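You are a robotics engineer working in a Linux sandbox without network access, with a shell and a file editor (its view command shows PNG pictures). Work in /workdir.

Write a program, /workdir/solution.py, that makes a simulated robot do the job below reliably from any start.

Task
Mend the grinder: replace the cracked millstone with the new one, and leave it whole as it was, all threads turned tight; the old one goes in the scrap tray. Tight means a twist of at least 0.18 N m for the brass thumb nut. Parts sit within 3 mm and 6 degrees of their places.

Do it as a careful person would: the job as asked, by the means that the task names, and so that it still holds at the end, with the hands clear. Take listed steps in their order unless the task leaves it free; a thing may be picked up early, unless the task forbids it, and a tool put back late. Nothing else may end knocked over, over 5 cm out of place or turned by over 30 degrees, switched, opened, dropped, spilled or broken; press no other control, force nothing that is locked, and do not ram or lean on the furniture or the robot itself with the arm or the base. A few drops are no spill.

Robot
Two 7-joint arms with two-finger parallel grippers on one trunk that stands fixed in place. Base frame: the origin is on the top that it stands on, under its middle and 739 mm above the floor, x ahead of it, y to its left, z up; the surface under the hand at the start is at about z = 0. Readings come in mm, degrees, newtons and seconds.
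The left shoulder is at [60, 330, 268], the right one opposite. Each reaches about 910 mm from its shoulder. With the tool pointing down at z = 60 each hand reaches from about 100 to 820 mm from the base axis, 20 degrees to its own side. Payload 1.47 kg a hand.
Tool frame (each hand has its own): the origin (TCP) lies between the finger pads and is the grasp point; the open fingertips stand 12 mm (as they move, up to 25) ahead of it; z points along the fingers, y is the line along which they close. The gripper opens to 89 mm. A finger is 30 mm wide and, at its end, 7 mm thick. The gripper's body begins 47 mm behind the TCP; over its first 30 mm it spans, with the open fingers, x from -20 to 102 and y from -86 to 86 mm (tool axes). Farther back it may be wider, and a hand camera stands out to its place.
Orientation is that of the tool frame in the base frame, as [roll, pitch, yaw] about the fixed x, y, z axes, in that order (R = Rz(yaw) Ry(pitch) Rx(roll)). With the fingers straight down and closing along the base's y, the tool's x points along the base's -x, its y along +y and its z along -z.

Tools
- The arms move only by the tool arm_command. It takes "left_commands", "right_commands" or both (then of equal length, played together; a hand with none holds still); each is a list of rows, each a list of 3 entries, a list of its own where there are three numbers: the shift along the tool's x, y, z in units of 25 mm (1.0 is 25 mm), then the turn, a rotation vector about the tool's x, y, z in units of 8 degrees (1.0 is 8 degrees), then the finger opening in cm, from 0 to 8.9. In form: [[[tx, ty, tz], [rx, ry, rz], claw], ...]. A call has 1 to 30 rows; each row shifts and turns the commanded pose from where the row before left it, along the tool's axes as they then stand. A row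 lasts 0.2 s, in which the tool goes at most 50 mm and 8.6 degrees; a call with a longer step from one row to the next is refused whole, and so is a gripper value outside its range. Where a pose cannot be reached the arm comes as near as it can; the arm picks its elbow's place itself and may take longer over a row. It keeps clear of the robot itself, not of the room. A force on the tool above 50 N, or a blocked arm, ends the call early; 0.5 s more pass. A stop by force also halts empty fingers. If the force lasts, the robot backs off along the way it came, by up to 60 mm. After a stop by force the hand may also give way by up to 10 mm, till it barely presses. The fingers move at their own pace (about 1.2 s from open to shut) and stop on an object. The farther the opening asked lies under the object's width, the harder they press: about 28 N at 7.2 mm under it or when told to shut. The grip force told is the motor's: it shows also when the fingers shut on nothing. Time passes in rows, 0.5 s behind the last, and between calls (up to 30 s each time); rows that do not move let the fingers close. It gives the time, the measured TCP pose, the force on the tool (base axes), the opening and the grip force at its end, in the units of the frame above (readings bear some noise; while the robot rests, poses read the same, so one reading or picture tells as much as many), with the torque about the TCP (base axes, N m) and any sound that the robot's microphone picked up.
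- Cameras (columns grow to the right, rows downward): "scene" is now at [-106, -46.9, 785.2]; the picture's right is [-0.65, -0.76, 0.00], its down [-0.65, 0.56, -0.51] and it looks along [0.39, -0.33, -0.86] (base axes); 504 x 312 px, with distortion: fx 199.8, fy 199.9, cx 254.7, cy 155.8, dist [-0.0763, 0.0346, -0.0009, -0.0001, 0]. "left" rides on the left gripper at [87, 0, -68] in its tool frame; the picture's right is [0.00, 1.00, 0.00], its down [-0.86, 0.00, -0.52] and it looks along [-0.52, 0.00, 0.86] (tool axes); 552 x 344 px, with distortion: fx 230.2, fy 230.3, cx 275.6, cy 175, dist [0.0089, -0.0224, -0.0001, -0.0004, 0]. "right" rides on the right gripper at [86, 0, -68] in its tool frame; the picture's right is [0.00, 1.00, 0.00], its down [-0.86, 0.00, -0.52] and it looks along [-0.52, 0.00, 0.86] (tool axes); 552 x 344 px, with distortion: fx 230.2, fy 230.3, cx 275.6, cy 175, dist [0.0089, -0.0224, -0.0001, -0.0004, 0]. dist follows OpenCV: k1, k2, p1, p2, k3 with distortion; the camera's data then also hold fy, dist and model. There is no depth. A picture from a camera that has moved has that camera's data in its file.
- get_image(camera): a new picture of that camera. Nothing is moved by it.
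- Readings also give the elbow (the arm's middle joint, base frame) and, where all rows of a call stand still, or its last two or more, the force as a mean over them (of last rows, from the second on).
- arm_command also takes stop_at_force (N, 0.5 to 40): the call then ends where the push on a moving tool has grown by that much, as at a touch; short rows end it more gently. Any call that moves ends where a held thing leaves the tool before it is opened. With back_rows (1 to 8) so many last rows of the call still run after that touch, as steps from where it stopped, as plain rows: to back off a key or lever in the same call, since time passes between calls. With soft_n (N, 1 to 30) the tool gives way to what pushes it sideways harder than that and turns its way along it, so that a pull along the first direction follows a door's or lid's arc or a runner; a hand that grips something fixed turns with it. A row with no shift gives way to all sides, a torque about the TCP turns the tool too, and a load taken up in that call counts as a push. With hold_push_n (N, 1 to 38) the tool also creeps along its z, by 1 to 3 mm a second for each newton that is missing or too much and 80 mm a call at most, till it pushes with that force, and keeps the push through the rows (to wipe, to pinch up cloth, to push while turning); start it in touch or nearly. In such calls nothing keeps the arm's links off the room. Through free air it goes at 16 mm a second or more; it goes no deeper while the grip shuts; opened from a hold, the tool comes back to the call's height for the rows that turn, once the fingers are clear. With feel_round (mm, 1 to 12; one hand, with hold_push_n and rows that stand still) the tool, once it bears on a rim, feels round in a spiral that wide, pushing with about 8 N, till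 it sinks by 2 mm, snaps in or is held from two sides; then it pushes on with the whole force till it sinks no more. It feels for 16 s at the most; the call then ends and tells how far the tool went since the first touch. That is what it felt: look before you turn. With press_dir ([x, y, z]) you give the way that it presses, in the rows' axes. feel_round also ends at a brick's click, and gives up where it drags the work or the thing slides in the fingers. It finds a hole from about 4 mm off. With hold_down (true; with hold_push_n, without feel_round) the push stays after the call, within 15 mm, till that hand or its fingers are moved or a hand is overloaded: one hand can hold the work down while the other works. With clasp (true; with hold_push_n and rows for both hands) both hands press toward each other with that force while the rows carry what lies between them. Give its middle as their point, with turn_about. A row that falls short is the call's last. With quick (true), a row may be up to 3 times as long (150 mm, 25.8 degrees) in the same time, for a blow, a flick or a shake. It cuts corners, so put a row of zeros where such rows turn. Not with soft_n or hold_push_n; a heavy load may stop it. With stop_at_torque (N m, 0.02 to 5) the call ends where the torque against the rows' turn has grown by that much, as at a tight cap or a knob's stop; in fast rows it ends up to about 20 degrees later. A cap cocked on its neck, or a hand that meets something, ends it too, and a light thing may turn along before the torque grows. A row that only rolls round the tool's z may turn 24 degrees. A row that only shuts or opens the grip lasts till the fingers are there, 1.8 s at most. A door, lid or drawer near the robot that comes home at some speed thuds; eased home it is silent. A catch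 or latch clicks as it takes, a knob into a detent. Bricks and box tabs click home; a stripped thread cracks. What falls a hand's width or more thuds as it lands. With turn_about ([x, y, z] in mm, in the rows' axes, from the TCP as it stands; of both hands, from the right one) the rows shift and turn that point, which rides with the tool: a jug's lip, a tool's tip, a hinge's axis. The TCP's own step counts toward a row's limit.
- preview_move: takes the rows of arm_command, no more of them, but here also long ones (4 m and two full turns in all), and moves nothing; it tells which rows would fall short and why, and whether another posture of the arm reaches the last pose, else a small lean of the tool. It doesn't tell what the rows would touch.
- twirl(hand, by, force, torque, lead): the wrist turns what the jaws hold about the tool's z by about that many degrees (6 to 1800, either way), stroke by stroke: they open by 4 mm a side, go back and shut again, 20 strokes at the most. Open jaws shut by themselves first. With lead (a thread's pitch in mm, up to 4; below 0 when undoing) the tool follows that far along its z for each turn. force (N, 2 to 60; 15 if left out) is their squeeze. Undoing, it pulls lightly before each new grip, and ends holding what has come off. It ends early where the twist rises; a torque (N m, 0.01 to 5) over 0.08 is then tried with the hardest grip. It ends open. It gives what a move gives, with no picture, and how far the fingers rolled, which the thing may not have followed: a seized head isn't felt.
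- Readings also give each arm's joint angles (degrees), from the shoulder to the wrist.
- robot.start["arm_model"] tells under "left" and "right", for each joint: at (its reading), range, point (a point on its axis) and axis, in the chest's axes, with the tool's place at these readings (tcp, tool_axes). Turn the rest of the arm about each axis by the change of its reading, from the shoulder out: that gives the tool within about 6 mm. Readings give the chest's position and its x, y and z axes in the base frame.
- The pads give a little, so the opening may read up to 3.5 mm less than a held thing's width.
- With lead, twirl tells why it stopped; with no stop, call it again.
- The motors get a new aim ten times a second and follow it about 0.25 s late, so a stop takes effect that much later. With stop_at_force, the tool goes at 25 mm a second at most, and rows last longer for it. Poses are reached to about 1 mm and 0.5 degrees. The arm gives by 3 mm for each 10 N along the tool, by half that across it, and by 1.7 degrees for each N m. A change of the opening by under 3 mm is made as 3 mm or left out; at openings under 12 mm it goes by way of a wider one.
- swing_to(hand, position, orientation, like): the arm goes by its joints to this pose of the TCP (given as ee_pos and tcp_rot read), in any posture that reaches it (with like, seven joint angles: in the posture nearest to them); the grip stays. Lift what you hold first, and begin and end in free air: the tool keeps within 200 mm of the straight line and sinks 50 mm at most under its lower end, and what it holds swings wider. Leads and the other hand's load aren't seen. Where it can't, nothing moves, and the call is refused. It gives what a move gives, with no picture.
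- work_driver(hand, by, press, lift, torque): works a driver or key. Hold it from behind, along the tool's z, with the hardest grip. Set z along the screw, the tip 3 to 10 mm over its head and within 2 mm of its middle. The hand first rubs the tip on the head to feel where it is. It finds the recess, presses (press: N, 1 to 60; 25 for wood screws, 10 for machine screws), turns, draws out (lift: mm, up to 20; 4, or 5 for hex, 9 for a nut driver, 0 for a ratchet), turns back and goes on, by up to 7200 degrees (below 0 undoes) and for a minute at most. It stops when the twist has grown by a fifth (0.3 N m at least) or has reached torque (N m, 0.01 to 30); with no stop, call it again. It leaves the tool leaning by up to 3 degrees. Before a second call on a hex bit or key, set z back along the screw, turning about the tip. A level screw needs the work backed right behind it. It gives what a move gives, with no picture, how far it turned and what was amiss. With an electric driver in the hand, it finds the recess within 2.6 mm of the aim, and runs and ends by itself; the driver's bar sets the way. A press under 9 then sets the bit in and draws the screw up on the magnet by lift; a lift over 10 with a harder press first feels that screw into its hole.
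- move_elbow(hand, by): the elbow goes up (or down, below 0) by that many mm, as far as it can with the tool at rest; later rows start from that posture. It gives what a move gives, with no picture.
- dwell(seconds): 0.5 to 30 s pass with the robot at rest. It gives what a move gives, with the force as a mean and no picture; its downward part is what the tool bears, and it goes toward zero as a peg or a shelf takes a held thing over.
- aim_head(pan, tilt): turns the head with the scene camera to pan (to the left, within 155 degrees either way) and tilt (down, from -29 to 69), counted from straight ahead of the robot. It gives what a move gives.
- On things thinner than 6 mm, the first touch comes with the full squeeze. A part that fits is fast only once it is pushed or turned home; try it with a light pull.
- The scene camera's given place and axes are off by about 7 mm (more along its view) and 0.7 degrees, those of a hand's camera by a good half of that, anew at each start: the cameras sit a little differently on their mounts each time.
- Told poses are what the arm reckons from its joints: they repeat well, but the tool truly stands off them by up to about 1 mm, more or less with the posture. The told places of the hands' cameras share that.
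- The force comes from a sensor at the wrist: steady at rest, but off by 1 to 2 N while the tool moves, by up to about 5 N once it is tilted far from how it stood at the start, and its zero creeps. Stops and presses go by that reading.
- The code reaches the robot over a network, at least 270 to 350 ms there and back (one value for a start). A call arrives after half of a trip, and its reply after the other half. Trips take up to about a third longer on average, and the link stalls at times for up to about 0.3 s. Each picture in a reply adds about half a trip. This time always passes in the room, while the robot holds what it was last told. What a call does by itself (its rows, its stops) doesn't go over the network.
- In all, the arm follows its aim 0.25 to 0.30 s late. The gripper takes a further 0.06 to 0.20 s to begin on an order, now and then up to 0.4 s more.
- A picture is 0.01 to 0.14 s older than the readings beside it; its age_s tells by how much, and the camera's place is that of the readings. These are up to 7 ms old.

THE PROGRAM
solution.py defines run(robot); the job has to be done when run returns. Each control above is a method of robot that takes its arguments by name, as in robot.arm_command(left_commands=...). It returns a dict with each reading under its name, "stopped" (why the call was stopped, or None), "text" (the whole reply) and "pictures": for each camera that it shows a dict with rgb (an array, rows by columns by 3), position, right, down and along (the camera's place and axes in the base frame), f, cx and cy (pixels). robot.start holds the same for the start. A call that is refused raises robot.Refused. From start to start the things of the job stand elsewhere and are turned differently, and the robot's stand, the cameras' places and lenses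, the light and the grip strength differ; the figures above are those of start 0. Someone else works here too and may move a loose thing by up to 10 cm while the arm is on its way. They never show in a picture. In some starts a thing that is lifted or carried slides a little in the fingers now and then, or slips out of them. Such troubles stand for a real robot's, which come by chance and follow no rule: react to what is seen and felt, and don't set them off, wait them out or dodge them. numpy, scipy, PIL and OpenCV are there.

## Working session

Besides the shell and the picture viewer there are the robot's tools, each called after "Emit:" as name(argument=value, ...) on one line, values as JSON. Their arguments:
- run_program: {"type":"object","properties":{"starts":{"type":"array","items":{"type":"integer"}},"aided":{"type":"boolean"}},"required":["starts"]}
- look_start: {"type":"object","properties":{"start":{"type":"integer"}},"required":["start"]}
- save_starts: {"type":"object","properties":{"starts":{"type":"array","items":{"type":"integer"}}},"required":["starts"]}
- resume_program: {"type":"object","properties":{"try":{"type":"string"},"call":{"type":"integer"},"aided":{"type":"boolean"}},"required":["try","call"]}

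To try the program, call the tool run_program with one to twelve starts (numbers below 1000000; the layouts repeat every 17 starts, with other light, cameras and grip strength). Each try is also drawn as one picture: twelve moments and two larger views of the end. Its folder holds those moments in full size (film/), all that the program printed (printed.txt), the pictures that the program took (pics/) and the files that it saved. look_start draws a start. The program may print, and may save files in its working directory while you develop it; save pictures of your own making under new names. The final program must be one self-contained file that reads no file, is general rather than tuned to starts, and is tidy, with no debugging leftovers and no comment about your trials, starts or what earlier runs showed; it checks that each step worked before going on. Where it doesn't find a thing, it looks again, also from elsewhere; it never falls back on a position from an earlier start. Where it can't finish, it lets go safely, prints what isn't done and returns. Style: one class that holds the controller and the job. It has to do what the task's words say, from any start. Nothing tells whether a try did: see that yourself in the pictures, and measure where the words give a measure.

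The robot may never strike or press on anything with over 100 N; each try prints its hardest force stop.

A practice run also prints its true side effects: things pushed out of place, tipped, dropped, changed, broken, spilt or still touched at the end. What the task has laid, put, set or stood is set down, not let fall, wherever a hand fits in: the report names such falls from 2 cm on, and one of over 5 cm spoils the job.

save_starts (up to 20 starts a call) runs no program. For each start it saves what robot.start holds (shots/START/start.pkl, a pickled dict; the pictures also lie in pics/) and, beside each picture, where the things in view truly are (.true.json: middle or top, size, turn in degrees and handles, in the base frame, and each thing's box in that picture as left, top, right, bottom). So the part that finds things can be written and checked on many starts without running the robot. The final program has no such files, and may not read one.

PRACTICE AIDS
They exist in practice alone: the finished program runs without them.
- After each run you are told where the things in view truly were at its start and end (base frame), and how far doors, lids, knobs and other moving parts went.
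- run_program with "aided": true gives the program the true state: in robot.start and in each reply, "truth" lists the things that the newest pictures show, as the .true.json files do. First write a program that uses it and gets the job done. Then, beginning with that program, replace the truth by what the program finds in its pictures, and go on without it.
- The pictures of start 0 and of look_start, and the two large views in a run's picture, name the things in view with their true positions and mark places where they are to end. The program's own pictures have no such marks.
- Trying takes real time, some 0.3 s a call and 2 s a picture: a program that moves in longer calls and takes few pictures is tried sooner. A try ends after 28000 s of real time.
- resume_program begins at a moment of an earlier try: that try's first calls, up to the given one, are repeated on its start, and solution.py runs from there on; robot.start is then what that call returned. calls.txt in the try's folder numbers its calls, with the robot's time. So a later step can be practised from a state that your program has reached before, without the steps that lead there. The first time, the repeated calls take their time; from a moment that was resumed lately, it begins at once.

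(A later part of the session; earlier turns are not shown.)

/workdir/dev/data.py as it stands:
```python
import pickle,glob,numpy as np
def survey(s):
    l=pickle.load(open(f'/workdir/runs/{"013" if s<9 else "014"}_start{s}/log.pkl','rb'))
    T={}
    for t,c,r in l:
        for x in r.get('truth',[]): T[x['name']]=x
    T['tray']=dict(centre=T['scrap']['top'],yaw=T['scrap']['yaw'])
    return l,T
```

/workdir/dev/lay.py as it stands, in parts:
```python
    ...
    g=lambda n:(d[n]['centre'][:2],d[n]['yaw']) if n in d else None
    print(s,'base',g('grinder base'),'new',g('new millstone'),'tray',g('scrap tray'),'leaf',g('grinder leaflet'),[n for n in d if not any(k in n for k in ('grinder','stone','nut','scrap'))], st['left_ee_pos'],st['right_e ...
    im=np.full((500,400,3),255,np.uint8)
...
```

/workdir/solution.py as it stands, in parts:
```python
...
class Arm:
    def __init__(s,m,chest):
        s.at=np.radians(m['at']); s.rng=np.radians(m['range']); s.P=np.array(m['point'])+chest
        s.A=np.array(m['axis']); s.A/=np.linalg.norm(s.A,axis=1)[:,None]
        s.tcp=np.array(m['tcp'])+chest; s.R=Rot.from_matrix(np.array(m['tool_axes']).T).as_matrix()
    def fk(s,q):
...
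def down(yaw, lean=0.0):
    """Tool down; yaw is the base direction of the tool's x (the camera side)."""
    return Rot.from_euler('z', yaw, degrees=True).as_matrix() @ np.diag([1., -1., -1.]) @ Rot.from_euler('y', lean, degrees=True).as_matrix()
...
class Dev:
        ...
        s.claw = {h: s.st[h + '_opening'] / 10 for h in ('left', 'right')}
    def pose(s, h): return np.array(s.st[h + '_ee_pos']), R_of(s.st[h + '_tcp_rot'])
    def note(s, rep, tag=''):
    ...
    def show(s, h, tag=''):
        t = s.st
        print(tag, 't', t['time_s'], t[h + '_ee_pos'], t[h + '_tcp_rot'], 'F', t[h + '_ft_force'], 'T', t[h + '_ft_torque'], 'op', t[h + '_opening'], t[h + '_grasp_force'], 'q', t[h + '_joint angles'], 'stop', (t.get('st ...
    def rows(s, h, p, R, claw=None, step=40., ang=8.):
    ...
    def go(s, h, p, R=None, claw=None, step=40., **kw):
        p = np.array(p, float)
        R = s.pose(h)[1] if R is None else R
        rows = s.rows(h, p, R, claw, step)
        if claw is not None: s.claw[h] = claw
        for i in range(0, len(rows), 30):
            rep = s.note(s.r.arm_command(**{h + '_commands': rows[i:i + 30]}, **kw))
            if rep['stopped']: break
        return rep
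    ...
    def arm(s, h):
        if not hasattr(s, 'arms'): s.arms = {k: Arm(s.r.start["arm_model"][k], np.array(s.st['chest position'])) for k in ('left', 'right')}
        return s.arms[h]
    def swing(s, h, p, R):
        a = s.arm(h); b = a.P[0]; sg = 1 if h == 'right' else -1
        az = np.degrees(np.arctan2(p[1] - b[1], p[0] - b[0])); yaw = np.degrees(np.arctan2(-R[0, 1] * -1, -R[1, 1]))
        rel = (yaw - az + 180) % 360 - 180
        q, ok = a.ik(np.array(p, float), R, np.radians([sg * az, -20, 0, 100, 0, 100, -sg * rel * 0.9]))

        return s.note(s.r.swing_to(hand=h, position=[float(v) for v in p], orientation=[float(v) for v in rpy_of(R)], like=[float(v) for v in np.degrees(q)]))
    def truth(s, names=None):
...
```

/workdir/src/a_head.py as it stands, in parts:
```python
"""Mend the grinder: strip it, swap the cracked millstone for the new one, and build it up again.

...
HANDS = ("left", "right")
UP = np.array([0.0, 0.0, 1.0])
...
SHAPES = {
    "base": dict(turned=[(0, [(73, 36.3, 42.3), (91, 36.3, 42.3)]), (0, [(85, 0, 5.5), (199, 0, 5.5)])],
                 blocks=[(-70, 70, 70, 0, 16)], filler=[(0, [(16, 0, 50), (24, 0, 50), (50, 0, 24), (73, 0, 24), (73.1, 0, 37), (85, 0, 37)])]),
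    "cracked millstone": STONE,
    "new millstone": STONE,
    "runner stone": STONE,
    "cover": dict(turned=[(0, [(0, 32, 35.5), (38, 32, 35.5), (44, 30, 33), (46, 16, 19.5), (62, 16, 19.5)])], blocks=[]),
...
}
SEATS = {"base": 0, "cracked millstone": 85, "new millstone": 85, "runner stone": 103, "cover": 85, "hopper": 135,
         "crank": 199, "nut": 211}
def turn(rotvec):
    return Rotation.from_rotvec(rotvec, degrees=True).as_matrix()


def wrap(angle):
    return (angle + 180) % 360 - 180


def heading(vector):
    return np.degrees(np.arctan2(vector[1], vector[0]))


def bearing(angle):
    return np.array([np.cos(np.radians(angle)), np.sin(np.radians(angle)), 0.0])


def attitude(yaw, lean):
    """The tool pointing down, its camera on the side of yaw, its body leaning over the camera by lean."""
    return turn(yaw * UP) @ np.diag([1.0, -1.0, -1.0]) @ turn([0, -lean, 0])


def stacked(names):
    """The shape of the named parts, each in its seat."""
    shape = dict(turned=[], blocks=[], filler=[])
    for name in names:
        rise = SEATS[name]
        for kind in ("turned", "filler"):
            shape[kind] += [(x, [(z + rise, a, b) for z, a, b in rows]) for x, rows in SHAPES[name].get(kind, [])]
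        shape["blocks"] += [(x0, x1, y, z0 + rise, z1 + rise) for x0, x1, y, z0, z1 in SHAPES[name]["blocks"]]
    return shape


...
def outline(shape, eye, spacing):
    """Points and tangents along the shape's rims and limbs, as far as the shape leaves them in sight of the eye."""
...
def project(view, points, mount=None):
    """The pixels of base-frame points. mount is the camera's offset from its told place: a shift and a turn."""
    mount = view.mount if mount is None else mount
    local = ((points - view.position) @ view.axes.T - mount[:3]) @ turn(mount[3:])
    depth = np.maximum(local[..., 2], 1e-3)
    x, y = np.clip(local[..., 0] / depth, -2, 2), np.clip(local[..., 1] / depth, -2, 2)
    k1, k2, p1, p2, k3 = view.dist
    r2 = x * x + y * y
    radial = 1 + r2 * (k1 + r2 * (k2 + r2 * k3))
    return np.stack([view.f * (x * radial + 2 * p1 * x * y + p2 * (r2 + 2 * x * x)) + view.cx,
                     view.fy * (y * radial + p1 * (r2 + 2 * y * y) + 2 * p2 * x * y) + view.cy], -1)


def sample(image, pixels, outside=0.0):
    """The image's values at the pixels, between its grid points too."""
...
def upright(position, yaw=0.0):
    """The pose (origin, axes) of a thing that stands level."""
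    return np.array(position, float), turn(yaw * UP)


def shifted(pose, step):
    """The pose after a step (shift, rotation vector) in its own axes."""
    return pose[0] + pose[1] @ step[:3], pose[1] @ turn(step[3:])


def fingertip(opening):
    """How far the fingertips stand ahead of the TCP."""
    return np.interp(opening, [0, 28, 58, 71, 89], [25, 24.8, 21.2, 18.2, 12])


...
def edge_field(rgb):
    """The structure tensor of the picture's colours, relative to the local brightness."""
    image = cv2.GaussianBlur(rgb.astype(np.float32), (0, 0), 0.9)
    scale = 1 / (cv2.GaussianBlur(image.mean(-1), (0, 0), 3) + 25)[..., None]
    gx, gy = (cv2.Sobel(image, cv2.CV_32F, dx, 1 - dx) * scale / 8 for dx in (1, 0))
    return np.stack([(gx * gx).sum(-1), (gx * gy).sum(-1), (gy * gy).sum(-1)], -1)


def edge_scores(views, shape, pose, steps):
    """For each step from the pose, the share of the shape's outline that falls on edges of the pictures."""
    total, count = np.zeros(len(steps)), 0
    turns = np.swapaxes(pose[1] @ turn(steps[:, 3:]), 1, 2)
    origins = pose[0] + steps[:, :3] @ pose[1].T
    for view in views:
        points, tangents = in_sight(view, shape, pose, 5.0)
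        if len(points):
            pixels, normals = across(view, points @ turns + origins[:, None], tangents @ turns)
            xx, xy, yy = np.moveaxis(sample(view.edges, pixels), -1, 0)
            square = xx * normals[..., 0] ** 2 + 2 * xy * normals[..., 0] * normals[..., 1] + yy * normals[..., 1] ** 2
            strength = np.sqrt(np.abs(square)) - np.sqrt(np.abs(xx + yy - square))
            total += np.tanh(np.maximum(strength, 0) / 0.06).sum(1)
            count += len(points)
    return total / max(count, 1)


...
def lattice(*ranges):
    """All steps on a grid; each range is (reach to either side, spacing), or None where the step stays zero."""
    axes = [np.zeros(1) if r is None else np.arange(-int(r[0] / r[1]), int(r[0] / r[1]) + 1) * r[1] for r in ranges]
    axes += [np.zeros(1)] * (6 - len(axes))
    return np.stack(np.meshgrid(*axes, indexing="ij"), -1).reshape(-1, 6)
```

View /workdir/view/b.png

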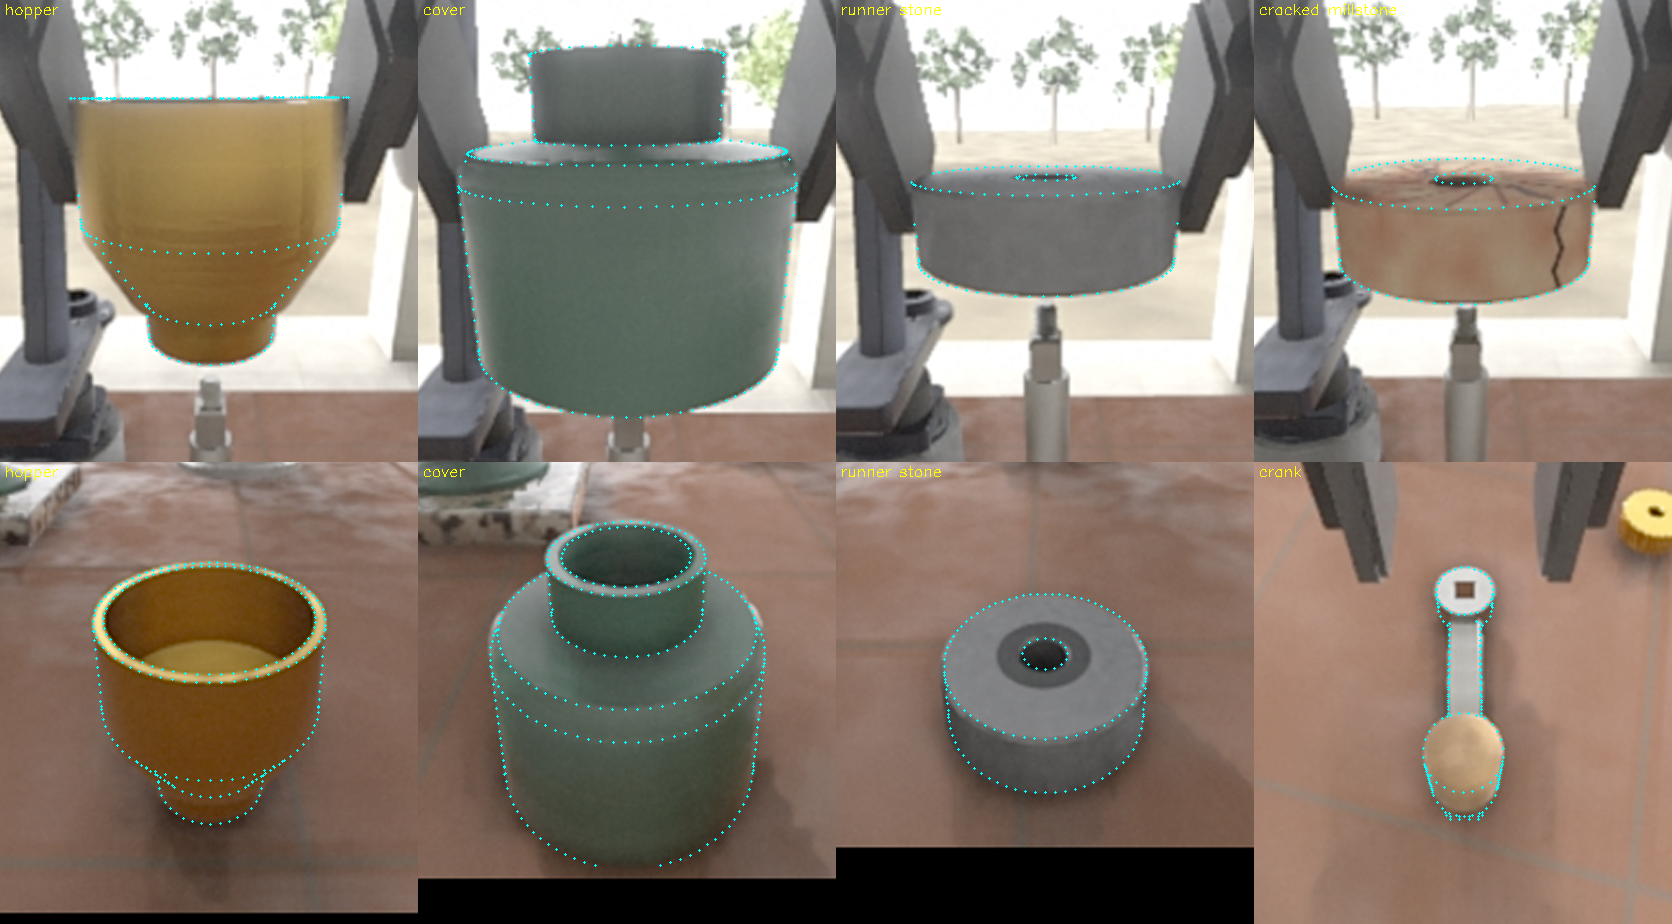

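```bash
cd /workdir
cat >> src/a_head.py <<'E'


def ring(radius, z, count=8):
    return np.array([radius * bearing(360 * k / count) + z * UP for k in range(count)])


def frame(half_x, half_y, z):
    return np.array([(x * half_x, y * half_y, z) for x in (-1, -0.5, 0, 0.5, 1) for y in (-1, -0.5, 0, 0.5, 1)
                     if 1 in (abs(x), abs(y))])


# What a thing looks like from afar: groups of points in its own axes, each with the tint that shows there.
STONE_LOOK = [("pale", ring(17, 18)), ("table", ring(41, 9, 12))]
LOOKS = {
    "base": [("green", np.vstack([ring(38, 88), ring(42, 25)])), ("other", frame(58, 58, 16))],
    "cracked millstone": [("light", ring(17, 18)), ("table", ring(41, 9, 12))],
    "new millstone": STONE_LOOK,
    "runner stone": STONE_LOOK,
    "cover": [("green", ring(26, 44)), ("table", ring(56, 25, 12))],
    "hopper": [("brass", ring(20, 50)), ("table", ring(48, 30, 12))],
    "crank": [("pale", np.array([(-6, 0, 12), (7, 0, 12), (22, 0, 4), (34, 0, 4), (46, 0, 4)])),
              ("table", np.array([(x, y, 2) for x in (0, 20, 40) for y in (-20, 20)] + [(-22, 0, 6)]))],
    "nut": [("brass", ring(8, 16)), ("table", ring(27, 8, 12))],
    "tray": [("pale", np.vstack([frame(50, 40, 8), ring(18, 4)])), ("table", frame(80, 70, 10))],
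}
# How far a thing's yaw matters: it looks the same again after this turn.
PERIODS = {"base": 90, "crank": 360, "tray": 180}

LEAN = 38
# Width between the pads, height of the fingers' lowest corner over the part's foot, and lean on the grinder.
GRIPS = {"nut": (27, 2.0, 0), "crank": (12, 0.5, 0), "hopper": (58, 33, LEAN), "cover": (71, 26, LEAN),
         "runner stone": (58, 4, LEAN), "cracked millstone": (58, 9.5, LEAN), "new millstone": (58, 9.5, LEAN)}
CRANK_GRIP = 28
# Heights of a part's foot at which it can catch on its way down the spindle.
LEDGES = {"nut": (), "crank": (209.5,), "hopper": (147,), "cover": (91,), "runner stone": (209.5, 199),
          "new millstone": (209.5, 199)}
SPINDLE_TOP = 218
OVER_SPINDLE = 233
HOVER = 85

GRID_ORIGIN, GRID_SIZE, GRID_STEP = np.array([-500.0, -1100.0, 5.0]), (160, 220, 29), 10.0


def tint_maps(rgb, table):
    """For each tint, how much each pixel has it. table is the table's colour as this camera sees it."""
    red, yellow, bright = np.moveaxis(colour(rgb) - table, -1, 0)

    def above(values, limit):
        return np.clip(0.5 + (values - limit) / 0.08, 0, 1).astype(np.float32)

    is_table = above(red, -0.18) * above(-yellow, -0.3)
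    green, brass = above(-red, 0.5), above(yellow, 0.35) * above(red, -0.3)
    pale = (1 - is_table) * (1 - green) * (1 - brass) * above(bright, -0.7)
    return dict(table=is_table, other=1 - is_table, green=green, brass=brass, pale=pale,
                light=np.maximum(pale, above(bright, 0.2) * (1 - brass)))


def colour(rgb):
    """Redness, yellowness and brightness of each pixel, on a log scale."""
    logs = np.log(cv2.GaussianBlur(rgb, (0, 0), 0.8) + 6)
    return np.stack([logs[..., 0] - logs[..., 1], logs[..., 1] - logs[..., 2], logs.mean(-1)], -1)


def likeness(view, name, origins, axes):
    """How well the tints around each origin suit the named thing, from 0 to 1."""
    score = 1.0
    for tint, points in LOOKS[name]:
        score = score * sample(view.tints[tint], project(view, origins[..., None, :] + points @ axes.T)).mean(-1)
    return score


def gap_to(shape, pose, points):
    """The distance of the points from the posed shape, taken as solid."""
    x, y, z = np.moveaxis((points - pose[0]) @ pose[1], -1, 0)
    gaps = []
    for axis, rows in shape["turned"] + shape.get("filler", []):
        for (z0, _, r0), (z1, _, r1) in zip(rows, rows[1:]):
            gaps.append(np.hypot(np.maximum(np.hypot(x - axis, y) - max(r0, r1), 0), z - np.clip(z, z0, z1)))
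    for x0, x1, half, z0, z1 in shape["blocks"]:
        gaps.append(np.linalg.norm([x - np.clip(x, x0, x1), y - np.clip(y, -half, half), z - np.clip(z, z0, z1)], axis=0))
    return np.min(gaps, 0)


def attitudes(stances):
    """The tool's axes at each stance = (x, y, z, yaw, lean)."""
    yaw, lean = np.radians(stances[..., 3]), np.radians(stances[..., 4])
    out, zero = np.stack([np.cos(yaw), np.sin(yaw), 0 * yaw], -1), 0 * yaw
    cos, sin = np.cos(lean)[..., None], np.sin(lean)[..., None]
    return np.stack([cos * out - sin * UP, np.stack([np.sin(yaw), -np.cos(yaw), zero], -1), -sin * out - cos * UP], -1)


def arm_frames(arm, joints):
    """The tool's place and axes, and a point and the axis of each joint, for each row of joint angles."""
    axes, shift = np.tile(np.eye(3), (len(joints), 1, 1)), np.zeros((len(joints), 3))
    points, directions = [], []
    for k in range(7):
        points.append(axes @ arm.points[k] + shift)
        directions.append(axes @ arm.axes[k])
        axes = axes @ turn((joints[:, k] - arm.at[k])[:, None] * arm.axes[k])
        shift = points[-1] - axes @ arm.points[k]
    return axes @ arm.tcp + shift, axes @ arm.tool, np.stack(points, 1), np.stack(directions, 1)


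def postures(arm, joints, paths):
    """The joint angles along each path of stances when the arm moves least, and whether it gets there."""
    joints = np.array(np.broadcast_to(joints, (len(paths), 7)), float)
    found, reached = [], []
    for stances in np.swapaxes(paths, 0, 1):
        for _ in range(3):
            tcp, axes, points, directions = arm_frames(arm, joints)
            error = np.c_[(stances[:, :3] - tcp) / 300,
                          Rotation.from_matrix(attitudes(stances) @ np.swapaxes(axes, 1, 2)).as_rotvec()]
            slopes = np.concatenate([np.cross(directions, tcp[:, None] - points) / 300, directions], -1)
            step = slopes @ np.linalg.solve(np.swapaxes(slopes, 1, 2) @ slopes + 1e-3 * np.eye(6), error[..., None])
            joints = np.clip(joints + np.degrees(np.clip(step[..., 0], -0.3, 0.3)), *arm.limits)
        found.append(joints)
        reached.append(np.abs(error).max(1) < 0.01)
    return np.stack(found, 1), np.stack(reached, 1)


def arm_balls(arm, joints):
    """Balls (centres, radii) that cover the arm from its shoulder to its wrist."""
    _, _, points, directions = arm_frames(arm, joints.reshape(-1, 7))
    shoulder, elbow, wrist, last = points[:, 1], points[:, 3], points[:, 5], points[:, 6]
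    bend = wrist + directions[:, 4] * ((elbow - wrist) * directions[:, 4]).sum(-1, keepdims=True)
    balls = [(shoulder + (elbow - shoulder) * t, 68) for t in (0, 0.25, 0.5, 0.75, 1)]
    balls += [(bend + (wrist - bend) * t, 55) for t in (0, 0.25, 0.5, 0.75, 1)] + [(last, 50)]
    centres = np.stack([centre for centre, _ in balls], 1)
    return centres.reshape(joints.shape[:-1] + centres.shape[1:]), np.array([radius for _, radius in balls])


def hand_balls(opening):
    """Balls (x, y, z, radius) in the tool's axes that cover the hand and its camera."""
    pad, tip = opening / 2, fingertip(opening)
    side = [(x, pad + 5, tip - depth, 7) for x in (-9, 9) for depth in (6, 18, 30)]
    side += [(0, pad + 8, tip - 45, 16), (0, pad + 20, -48, 20), (0, 45, -72, 26), (0, 25, -105, 38),
             (84, 26, -74, 20), (55, 15, -100, 25)]
    middle = [(84, 0, -74, 20), (-10, 0, -135, 48), (0, 0, -190, 46)]
    return np.array(side + [(x, -y, z, radius) for x, y, z, radius in side] + middle, float)
E
python - <<'E'
s=open('/workdir/src/a_head.py').read()
i=s.index('def attitude(yaw'); j=s.index('def stacked(')
s=s[:i]+s[j:]
open('/workdir/src/a_head.py','w').write(s)
E
cat > src/b_job.py <<'E'


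class GrinderJob:
    """Controller and job. A stance is a tool pose as (x, y, z, yaw of the camera's side, lean toward that side).

    LookupError means that a step went amiss and can be tried again, RuntimeError that the job can't go on.
    """

    def __init__(self, robot):
        self.robot = robot
        self.state = dict(robot.start)
        self.arms = {hand: self.read_arm(hand) for hand in HANDS}
        self.claw = {hand: self.state[f"{hand}_opening"] for hand in HANDS}
        self.mounts = {camera: np.zeros(6) for camera in (*HANDS, "scene")}
        self.table_colour = {}
        self.rests = {}
        self.room = None
        self.stack = ["base", "cracked millstone", "runner stone", "cover", "hopper", "crank", "nut"]
        self.places = {}
        self.held = None
        self.worker = None
        self.station_yaw = None

    # ------------------------------------------------------------------ readings and plain moves

    def read_arm(self, hand):
        model = self.state["arm_model"][hand]
        chest, axes = np.array(self.state["chest position"]), np.array(self.state["chest axes"])
        directions = np.array(model["axis"]) @ axes
        return SimpleNamespace(
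            at=np.array(model["at"]), limits=np.transpose(model["range"]) + [[4], [-4]],
            points=np.array(model["point"]) @ axes + chest, tcp=np.array(model["tcp"]) @ axes + chest,
            axes=directions / np.linalg.norm(directions, axis=1, keepdims=True),
            tool=Rotation.from_matrix((np.array(model["tool_axes"]) @ axes).T).as_matrix())

    def tool(self, hand):
        return (np.array(self.state[f"{hand}_ee_pos"]),
                Rotation.from_euler("xyz", self.state[f"{hand}_tcp_rot"], degrees=True).as_matrix())

    def stance(self, hand):
        position, axes = self.tool(hand)
        return np.r_[position, heading(axes[:, 1]) + 90, np.degrees(np.arctan2(-axes[2, 0], -axes[2, 2]))]

    def joints(self, hand):
        return np.array(self.state[f"{hand}_joint angles"])

    def opening(self, hand):
        return self.state[f"{hand}_opening"]

    def call(self, control, **arguments):
        """Use a control and keep its readings. Gives why it stopped, if it did."""
        reply = getattr(self.robot, control)(**arguments)
        self.state.update(reply)
        stop = reply["stopped"]
        if self.held and ("left the tool" in (stop or "") or self.opening(self.held.hand) < GRIPS[self.held.name][0] - 7):
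            name, self.held = self.held.name, None
            raise LookupError(f"the {name} slipped out of the fingers")
        return stop

    def rows(self, hand, rows, **options):
        """Play rows of (shift, turn) in the tool's axes."""
        commands = [[(np.array(shift) / 25).tolist(), (np.array(twist) / 8).tolist(), min(self.claw[hand], 89) / 10]
                    for shift, twist in rows]
        return self.call("arm_command", **{f"{hand}_commands": commands}, **options)

    def follow(self, hand, stances, **options):
        """Pass through the stances, a row for each."""
        for first in range(0, len(stances), 30):
            position, axes = self.tool(hand)
            rows = []
            for stance in stances[first:first + 30]:
                aim = attitudes(stance)
                rows.append(((stance[:3] - position) @ axes, Rotation.from_matrix(axes.T @ aim).as_rotvec(degrees=True)))
                position, axes = stance[:3], aim
            stop = self.rows(hand, rows, **options)
            if stop:
                return stop
            now = self.tool(hand)
            if np.linalg.norm(now[0] - position) > 5 or Rotation.from_matrix(now[1].T @ axes).magnitude() > 0.03:
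                return "the arm fell short"
        return None

    def line(self, hand, stance, step=20.0, **options):
        """Go straight to the stance."""
        start = self.stance(hand)
        change = stance - start
        change[3] = wrap(change[3])
        count = int(max(np.linalg.norm(change[:3]) / step, np.hypot(*change[3:]) / 6)) + 1
        return self.follow(hand, start + change * np.arange(1, count + 1)[:, None] / count, **options)

    def rise(self, hand, z, step=15.0):
        stance = self.stance(hand)
        if z > stance[2] + 1 and self.line(hand, np.r_[stance[:2], z, stance[3:]], step):
            raise LookupError("the hand was stopped on its way up")

    def sink(self, hand, stance, ledges, force=2.0):
        """Go down to the stance till a touch; slowly where the TCP is near one of the ledges' heights."""
        heights = [self.stance(hand)[2]]
        while heights[-1] > stance[2]:
            below = [ledge + 2.5 for ledge in ledges if ledge - 2 < heights[-1]]
            heights.append(max(min(heights[-1] - 0.6, max(below + [heights[-1] - 5])), stance[2]))
        return self.follow(hand, np.array([np.r_[stance[:2], z, stance[3:]] for z in heights[1:]]), stop_at_force=force)

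    def set_claw(self, hand, opening):
        self.claw[hand] = opening
        self.rows(hand, [((0, 0, 0), (0, 0, 0))])

    def roll(self, hand, angle, **options):
        """Turn the tool about its own axis; above zero is clockwise for a tool that points down."""
        count = int(abs(angle) / 20) + 1
        return self.rows(hand, [((0, 0, 0), (0, 0, angle / count))] * count, **options)

    def swing(self, hand, stance, joints):
        orientation = Rotation.from_matrix(attitudes(stance)).as_euler("xyz", degrees=True)
        try:
            return self.call("swing_to", hand=hand, position=stance[:3].tolist(), orientation=orientation.tolist(),
                             like=joints.tolist())
        except self.robot.Refused as refusal:
            return str(refusal)

    # ------------------------------------------------------------------ the room and ways through it

    def map_room(self, views):
        """Find the table, the wall behind it and what stands on it: space is free where the table shows behind it."""
        cells = GRID_ORIGIN + GRID_STEP * np.moveaxis(np.indices(GRID_SIZE), 0, -1)
        free = np.zeros(GRID_SIZE, bool)
        for view in views:
            table = cv2.morphologyEx((view.tints["table"] > 0.5).astype(np.uint8), cv2.MORPH_OPEN, np.ones((4, 4)))
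            for name, pose in self.places.items():
                shape = stacked(self.stack) if name == "base" else SHAPES[name]
                points = outline(shape, (view.position - pose[0]) @ pose[1], 8.0)[0] @ pose[1].T + pose[0]
                if ((points - view.position) @ view.axes[2]).min() > 50:
                    hull = cv2.convexHull(project(view, points).astype(np.int32))
                    cv2.fillConvexPoly(table, hull, 1)
                    cv2.polylines(table, [hull], True, 1, 9)
            free |= sample(table, project(view, cells)) > 0
        labels, _ = ndimage.label(ndimage.binary_opening(free[..., 0], np.ones((3, 3))))
        near = labels[np.linalg.norm(cells[:, :, 0, :2], axis=-1) < 450]
        if not near.any():
            raise RuntimeError("the table isn't in sight")
        top = labels == np.bincount(near[near > 0]).argmax()
        middle, size, angle = cv2.minAreaRect(cells[:, :, 0, :2][top].astype(np.float32))
        across = bearing(angle + 90 * (size[0] > size[1]))
        across *= np.sign(across[:2] @ middle)
        inside = np.all([np.abs((cells[:, :, 0, :2] - middle) @ bearing(angle + 90 * k)[:2]) < size[k] / 2 - 25
                         for k in (0, 1)], 0)
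        for arm in self.arms.values():
            inside &= np.linalg.norm(cells[:, :, 0, :2] - arm.points[0, :2], axis=-1) > 125
        filled = np.logical_and.accumulate(~free, -1) & inside[..., None]
        self.room = SimpleNamespace(
            wall=(across, across[:2] @ middle + min(size) / 2), table=top, cells=cells[:, :, 0],
            margin=ndimage.distance_transform_edt(top) * GRID_STEP,
            gaps=ndimage.distance_transform_edt(~filled) * GRID_STEP - GRID_STEP / 2)

    def cell(self, points):
        index = np.clip(np.round((points - GRID_ORIGIN) / GRID_STEP).astype(int), 0, np.array(GRID_SIZE) - 1)
        return tuple(np.moveaxis(index, -1, 0))

    def gaps(self, hand, points, skip):
        """The distance of the points from all that the hand's arm must keep clear of, save the things in skip."""
        normal, distance = self.room.wall
        ceiling = GRID_ORIGIN[2] + GRID_STEP * GRID_SIZE[2]
        gaps = [distance - points @ normal,
                np.hypot(self.room.gaps[self.cell(points)], np.maximum(points[..., 2] - ceiling, 0))]
        for name, pose in self.places.items():
            if name not in skip:
                gaps.append(gap_to(SHAPES[name], pose, points))
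        if "base" not in skip:
            gaps += [gap_to(stacked(self.stack), self.places["base"], points),
                     gap_to(GRINDER_BULK, self.places["base"], points)]
        other = HANDS[hand == HANDS[0]]
        gaps.append(gap_to(ARM_FOOT, upright(self.arms[other].points[0] * [1, 1, 0]), points))
        centres, radii = arm_balls(self.arms[other], self.joints(other))
        position, axes = self.tool(other)
        balls = hand_balls(self.opening(other))[-9:]
        head = np.array(self.robot.start["pictures"]["scene"]["position"])
        for centre, radius in [*zip(centres, radii), *zip(balls[:, :3] @ axes.T + position, balls[:, 3] + 30),
                               *((head * t, 45) for t in np.linspace(0.1, 1, 14))]:
            gaps.append(np.linalg.norm(points - centre, axis=-1) - radius)
        return np.min(gaps, 0)

    def hand_clearance(self, hand, stances, opening, skip=(), load=None):
        """The room left around the hand at each stance, and around the load: points in the tool's axes."""
        balls = hand_balls(opening)
        if load is not None:
            balls = np.vstack([balls, np.c_[load, np.zeros(len(load))]])
        centres = balls[:, :3] @ np.swapaxes(attitudes(stances), -1, -2) + stances[..., None, :3]
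        shoulder = self.arms[hand].points[1]
        gaps = np.min([self.gaps(hand, centres, skip), gap_to(ARM_FOOT, upright(shoulder * [1, 1, 0]), centres),
                       np.linalg.norm(centres - shoulder, axis=-1) - 75], 0)
        return (gaps - balls[:, 3]).min(-1)

    def arm_clearance(self, hand, joints):
        centres, radii = arm_balls(self.arms[hand], joints)
        return (self.gaps(hand, centres[..., 2:, :], ()) - radii[2:]).min(-1) - 10

    def polar(self, hand, stances):
        """Stances as (distance, azimuth, z, yaw from the azimuth, lean) about the arm's foot."""
        x, y = np.moveaxis(stances[..., :2] - self.arms[hand].points[0, :2], -1, 0)
        azimuth = np.degrees(np.arctan2(y, x))
        return np.stack([np.hypot(x, y), azimuth, stances[..., 2], wrap(stances[..., 3] - azimuth), stances[..., 4]], -1)

    def from_polar(self, hand, polar):
        distance, azimuth, z, yaw, lean = np.moveaxis(polar, -1, 0)
        x, y = self.arms[hand].points[0, :2]
        return np.stack([x + distance * np.cos(np.radians(azimuth)), y + distance * np.sin(np.radians(azimuth)),
                         z, yaw + azimuth, lean], -1)

    def natural_postures(self, hand, paths):
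        """The joint angles along each short path of stances, coming from the arm reaching straight out at it."""
        arm = self.arms[hand]
        seed = np.tile([0.0, -20, 0, 120, 0, 80, 0], (len(paths), 1))
        tcp = arm_frames(arm, seed[:1])[0][0]
        goal = self.polar(hand, paths[:, 0])
        start = goal * [0, 1, 0, 0, 0] + [np.linalg.norm((tcp - arm.points[0])[:2]), 0, tcp[2], 0, 0]
        seed[:, 0] = wrap(goal[:, 1] - heading(tcp - arm.points[0])) * np.sign(arm.axes[0, 2])
        lead_in = start[:, None] + (goal - start)[:, None] * np.linspace(0, 1, 10)[:, None]
        joints, reached = postures(arm, seed, np.concatenate([self.from_polar(hand, lead_in), paths], 1))
        return joints[:, 10:], reached[:, 10:]

    def rate(self, hand, paths, opening, skip=()):
        """The least room that hand and arm have along each short path of stances; far below zero if out of reach."""
        joints, reached = self.natural_postures(hand, paths)
        room = np.minimum(self.hand_clearance(hand, paths, opening, skip), self.arm_clearance(hand, joints))
        ease = np.minimum((joints - self.arms[hand].limits[0]).min(-1), (self.arms[hand].limits[1] - joints).min(-1))
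        strain = np.maximum(50 - joints[..., 3], 0) + np.maximum(25 - np.abs(joints[..., 5]), 0)
        return np.where(reached, np.minimum(np.minimum(room, 4 * ease + 5), 40) - 2 * strain, -1000).min(-1)

    def travel(self, hand, goal):
        """Go to the stance on an arc about the arm's foot, as low as the things in between allow."""
        for other in HANDS:
            if other != hand and np.linalg.norm(self.stance(other)[:3] - self.rests[other][:3]) > 20:
                self.cross(other, self.rests[other])
        self.cross(hand, goal)
        natural = self.natural_postures(hand, goal[None, None])[0][0, 0]
        if np.abs(natural - self.joints(hand))[2] > 12 and goal[2] > SPINDLE_TOP + 30:
            self.swing(hand, goal, natural)

    def cross(self, hand, goal):
        start, end = self.polar(hand, self.stance(hand)), self.polar(hand, goal)
        step, angle = (25.0, 5.5) if self.held else (40.0, 6.5)
        change = end - start
        length = np.linalg.norm([change[0], np.radians(change[1]) * max(start[0], end[0]), 2 * change[2]])
        count = int(max(length / step, np.hypot(change[1] + change[3], change[4]) / angle)) + 2
        t = np.linspace(0, 1, count)[:, None]
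        arc = start + change * t
        arc[:, 2] = start[2] + change[2] * (t ** 3 if change[2] < 0 else 1 - (1 - t) ** 3)[:, 0]
        load = None
        if self.held:
            origin, axes = self.held.pose
            load = outline(SHAPES[self.held.name], np.array([0, 0, -500.0]), 15.0)[0] @ axes.T + origin
        best = (-np.inf, None)
        for floor in (0, 150, 200, 250, 290, 330, 370, 420):
            if 0 < floor < arc[:, 2].min():
                continue
            level = np.c_[arc[:, :2], np.maximum(arc[:, 2], floor), arc[:, 3:]]
            legs = [np.linspace(a, b, int(abs(a[2] - b[2]) / step) + 2) for a, b in ((start, level[0]), (level[-1], end))]
            path = self.from_polar(hand, np.vstack([legs[0], level[1:-1], legs[1]]))
            joints, reached = postures(self.arms[hand], self.joints(hand), path[None])
            room = np.minimum(self.hand_clearance(hand, path, self.claw[hand] or self.opening(hand), load=load),
                              self.arm_clearance(hand, joints[0]))
            least = room.min() - min(room[0], room[-1], 25) if reached.all() else -np.inf
            if least > best[0] and room.min() > min(room[0] - 1, room[-1] - 1, 4):
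                best = (least, path)
            if best[0] > -4:
                break
        if best[1] is None:
            raise LookupError(f"the {hand} hand finds no free way")
        path = best[1][np.r_[False, np.abs(np.diff(best[1], axis=0)).max(1) > 1e-6]]
        stop = self.follow(hand, path) if len(path) else None
        if stop:
            raise LookupError(f"the {hand} hand was stopped on its way: {stop}")

    # ------------------------------------------------------------------ looking

    def look(self, camera):
        picture = self.robot.get_image(camera=camera)["pictures"][camera]
        rgb = picture["rgb"].astype(np.float32)
        if camera not in self.table_colour:
            colours = colour(rgb)
            reddish = (colours[..., 0] > 0.25) & (np.abs(colours[..., 1] - 0.2) < 0.27)
            if reddish.mean() < 0.02:
                raise RuntimeError(f"the {camera} camera doesn't show the table")
            self.table_colour[camera] = np.median(colours[reddish], 0)
        return SimpleNamespace(
            rgb=rgb, edges=edge_field(rgb), tints=tint_maps(rgb, self.table_colour[camera]), mount=self.mounts[camera],
            position=np.array(picture["position"], float),
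            axes=np.array([picture["right"], picture["down"], picture["along"]], float),
            f=picture["f"], fy=picture.get("fy", picture["f"]), cx=picture["cx"], cy=picture["cy"],
            dist=picture.get("dist", [0] * 5), tool=self.tool(camera) if camera in HANDS else None,
            opening=self.opening(camera) if camera in HANDS else None)

    def shape(self, name):
        return stacked(self.stack) if name == "base" else SHAPES[name]

    def spot(self, name, views):
        """The likeliest poses of a thing anywhere on the table, each with its score, the best first."""
        cells = self.room.cells[ndimage.binary_dilation(self.room.table, iterations=8)] * [1, 1, 0]
        origins = (cells[:, None] + [(0, 0, 0), (5, 5, 0), (0, 5, 0), (5, 0, 0)]).reshape(-1, 3)
        for other, pose in self.places.items():
            if other != name and other != "tray":
                origins = origins[np.linalg.norm((origins - pose[0])[:, :2], axis=1) > (75 if other == "base" else 30)]
        period = PERIODS.get(name, 15)
        yaws = np.arange(0, period, 15)
        scores = np.array([[likeness(view, name, origins, turn(yaw * UP)) for view in views] for yaw in yaws])
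        total = (scores.max(1) + scores.sum(1) / len(views)) / 2
        found = []
        for _ in range(4):
            k, i = np.unravel_index(total.argmax(), total.shape)
            view = views[scores[k, :, i].argmax()]
            spins = 4 if name == "base" else 1
            tries = [self.match(name, [view], upright(origins[i], yaws[k] + 90 * spin), 14, 10) for spin in range(spins)]
            pose, score = max(tries, key=lambda result: result[1])
            found.append((pose, score * total[k, i]))
            total[:, np.linalg.norm(origins - origins[i], axis=1) < 45] = 0
        return sorted(found, key=lambda result: -result[1])

    def match(self, name, views, pose, reach, twist):
        """The pose within reach and twist of the given one at which the thing's outline suits best, and its score."""
        spacing = 1.5 if reach < 12 else 2.0
        steps = lattice((reach, spacing), (reach, spacing), None, None, None, (twist, 4) if name in PERIODS else None)
        scores = edge_scores(views, self.shape(name), pose, steps)
        return shifted(pose, steps[scores.argmax()]), scores.max()
E
cat > /tmp/p.py <<'E'
s=open('/workdir/src/a_head.py').read()
s=s.replace('SEATS = {','''GRINDER_BULK = dict(turned=[(0, [(50, 0, 72), (88, 0, 72)]), (0, [(88, 0, 14), (218, 0, 14)])], blocks=[])
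ARM_FOOT = dict(turned=[(0, [(0, 0, 66), (15, 0, 66)]), (0, [(0, 0, 48), (270, 0, 48)])], blocks=[])
SEATS = {''',1)
open('/workdir/src/a_head.py','w').write(s)
E
python /tmp/p.py
cat > dev/fake.py <<'E'
import sys; sys.path[:0]=['/workdir/dev']
exec(open('/workdir/src/a_head.py').read()+open('/workdir/src/b_job.py').read())
from data import *
class Fake:
    Refused=ValueError
    def __init__(s,start): s.start=start; s.next=None
    def get_image(s,camera): return s.next
def job_for(s):
    l,T=survey(s); r=Fake(l[0][2]); j=GrinderJob(r); V={}
    for t,c,rep in l[1:]:
        r.next=rep
        if c!='scene':
            p=rep['pictures'][c]; ax=np.array([p['right'],p['down'],p['along']]); R=Rotation.from_matrix(ax.T@np.array([[0,1,0],[-0.857,0,-0.5153],[-0.5153,0,0.857]])).as_matrix()
            j.state[c+'_ee_pos']=np.array(p['position'])-R@[86.5,0,-68]; j.state[c+'_tcp_rot']=Rotation.from_matrix(R).as_euler('xyz',degrees=True)
            if t=='survey': j.rests[c]=j.stance(c)
        V.setdefault(t,[]).append(j.look(c))
    for h in HANDS: rest(j,h)
    return j,V,T
def put(j,h,st):
    j.state[h+'_ee_pos']=st[:3]; j.state[h+'_tcp_rot']=Rotation.from_matrix(attitudes(st)).as_euler('xyz',degrees=True); j.state[h+'_joint angles']=j.natural_postures(h,st[None,None])[0][0,0]
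def rest(j,h): put(j,h,j.rests[h])
def draw(j,T=None):
    H=(j.room.gaps<0).sum(-1)*10
    im=np.zeros(H.shape+(3,),np.uint8); im[j.room.table]=(60,80,140); im[H>0]=np.stack([H*0+100,H*.9,H*.9],-1)[H>0]
    im=cv2.resize(im[::-1,::-1],None,fx=2,fy=2,interpolation=0)
    P=lambda x,y:(int((1095-y)/5),int((1095-x)/5))
    n,d=j.room.wall; t=np.array([-n[1],n[0],0]); cv2.line(im,P(*(n*d+900*t)[:2]),P(*(n*d-900*t)[:2]),(0,0,255),1)
    for k,(o,A) in j.places.items():
        pts=outline(SHAPES[k],np.array([0,0,900.]),6)[0]@A.T+o
        for p in pts: cv2.circle(im,P(*p[:2]),0,(0,255,0))
    if T and 'grinder leaflet' in T:
        x=T['grinder leaflet']; b=cv2.boxPoints(((x['centre'][0],x['centre'][1]),tuple(x['size'][:2]),x['yaw'])); cv2.polylines(im,[np.array([P(*p) for p in b])],True,(255,255,255),1)
    for y in (330,-330): cv2.circle(im,P(60,y),10,(255,0,0),1)
    return im,P
def save(ims,cols):
    while len(ims)%cols: ims.append(ims[0]*0)
    cv2.imwrite('/workdir/view/b.png',np.vstack([np.hstack(ims[i:i+cols]) for i in range(0,len(ims),cols)]))
E
cat > dev/t4.py <<'E'
from fake import *
import time
ims=[]
for s in range(17):
    j,V,T=job_for(s); t0=time.time(); vs=V['survey']; j.map_room(vs); out=[]
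    for name,tn in (('base','grinder base'),('tray','tray'),('new millstone','new millstone')):
        f=j.spot(name,vs); j.places[name]=f[0][0]
        out.append(f"{name[:4]} {np.linalg.norm(f[0][0][0][:2]-T[tn]['centre'][:2]):.0f} {wrap(heading(f[0][0][1][:,0])-T[tn]['yaw']) if name in PERIODS else 0:.0f} {f[0][1]:.2f}/{f[1][1]:.2f}")
    j.map_room(vs)
    print(s,out,round(heading(j.room.wall[0])),round(j.room.wall[1]),round(time.time()-t0,1))
    ims.append(draw(j,T)[0][20:-10,30:-20])
save(ims,4)
E
cd dev && python t4.py
```

```text
0 ['base 7 -0 0.44/0.17', 'tray 9 0 0.67/0.45', 'new  2 0 0.92/0.30'] 45 537 9.1
1 ['base 16 0 0.48/0.18', 'tray 9 -179 0.83/0.34', 'new  7 0 0.94/0.31'] 0 720 8.4
2 ['base 6 -0 0.39/0.20', 'tray 7 -178 0.79/0.45', 'new  4 0 1.00/0.28'] 45 530 7.6
3 ['base 27 -0 0.41/0.16', 'tray 3 -1 0.75/0.35', 'new  3 0 0.90/0.26'] 45 530 8.0
4 ['base 6 -0 0.38/0.20', 'tray 6 -180 0.72/0.27', 'new  8 0 0.95/0.31'] 45 580 8.0
5 ['base 8 -0 0.44/0.20', 'tray 23 -179 0.68/0.37', 'new  3 0 0.95/0.27'] 45 580 7.6
6 ['base 3 0 0.51/0.19', 'tray 3 -177 0.72/0.38', 'new  5 0 0.98/0.33'] 0 780 8.7
7 ['base 5 -0 0.36/0.16', 'tray 6 179 0.63/0.37', 'new  4 0 0.82/0.27'] 45 537 8.1
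8 ['base 8 0 0.39/0.22', 'tray 8 -2 0.69/0.35', 'new  9 0 0.83/0.29'] -45 431 8.2
9 ['base 13 -0 0.42/0.17', 'tray 11 -179 0.88/0.32', 'new  7 0 0.84/0.24'] 45 601 7.5
10 ['base 6 -0 0.50/0.17', 'tray 11 178 0.73/0.31', 'new  14 0 0.91/0.35'] 45 580 8.2
11 ['base 4 0 0.48/0.18', 'tray 7 -180 0.80/0.44', 'new  1 0 0.92/0.30'] 1 726 8.6
12 ['base 3 -7 0.39/0.15', 'tray 5 179 0.71/0.39', 'new  9 0 0.82/0.29'] 0 670 7.4
13 ['base 7 0 0.53/0.17', 'tray 11 179 0.85/0.36', 'new  6 0 1.00/0.30'] 0 730 7.9
14 ['base 14 -0 0.31/0.21', 'tray 8 -178 0.79/0.32', 'new  11 0 0.94/0.31'] 45 580 8.1
15 ['base 3 -0 0.40/0.14', 'tray 7 -179 0.65/0.33', 'new  9 0 0.90/0.27'] 45 580 7.9
16 ['base 12 0 0.49/0.14', 'tray 5 -177 0.69/0.34', 'new  2 0 0.80/0.29'] 0 690 8.6
```

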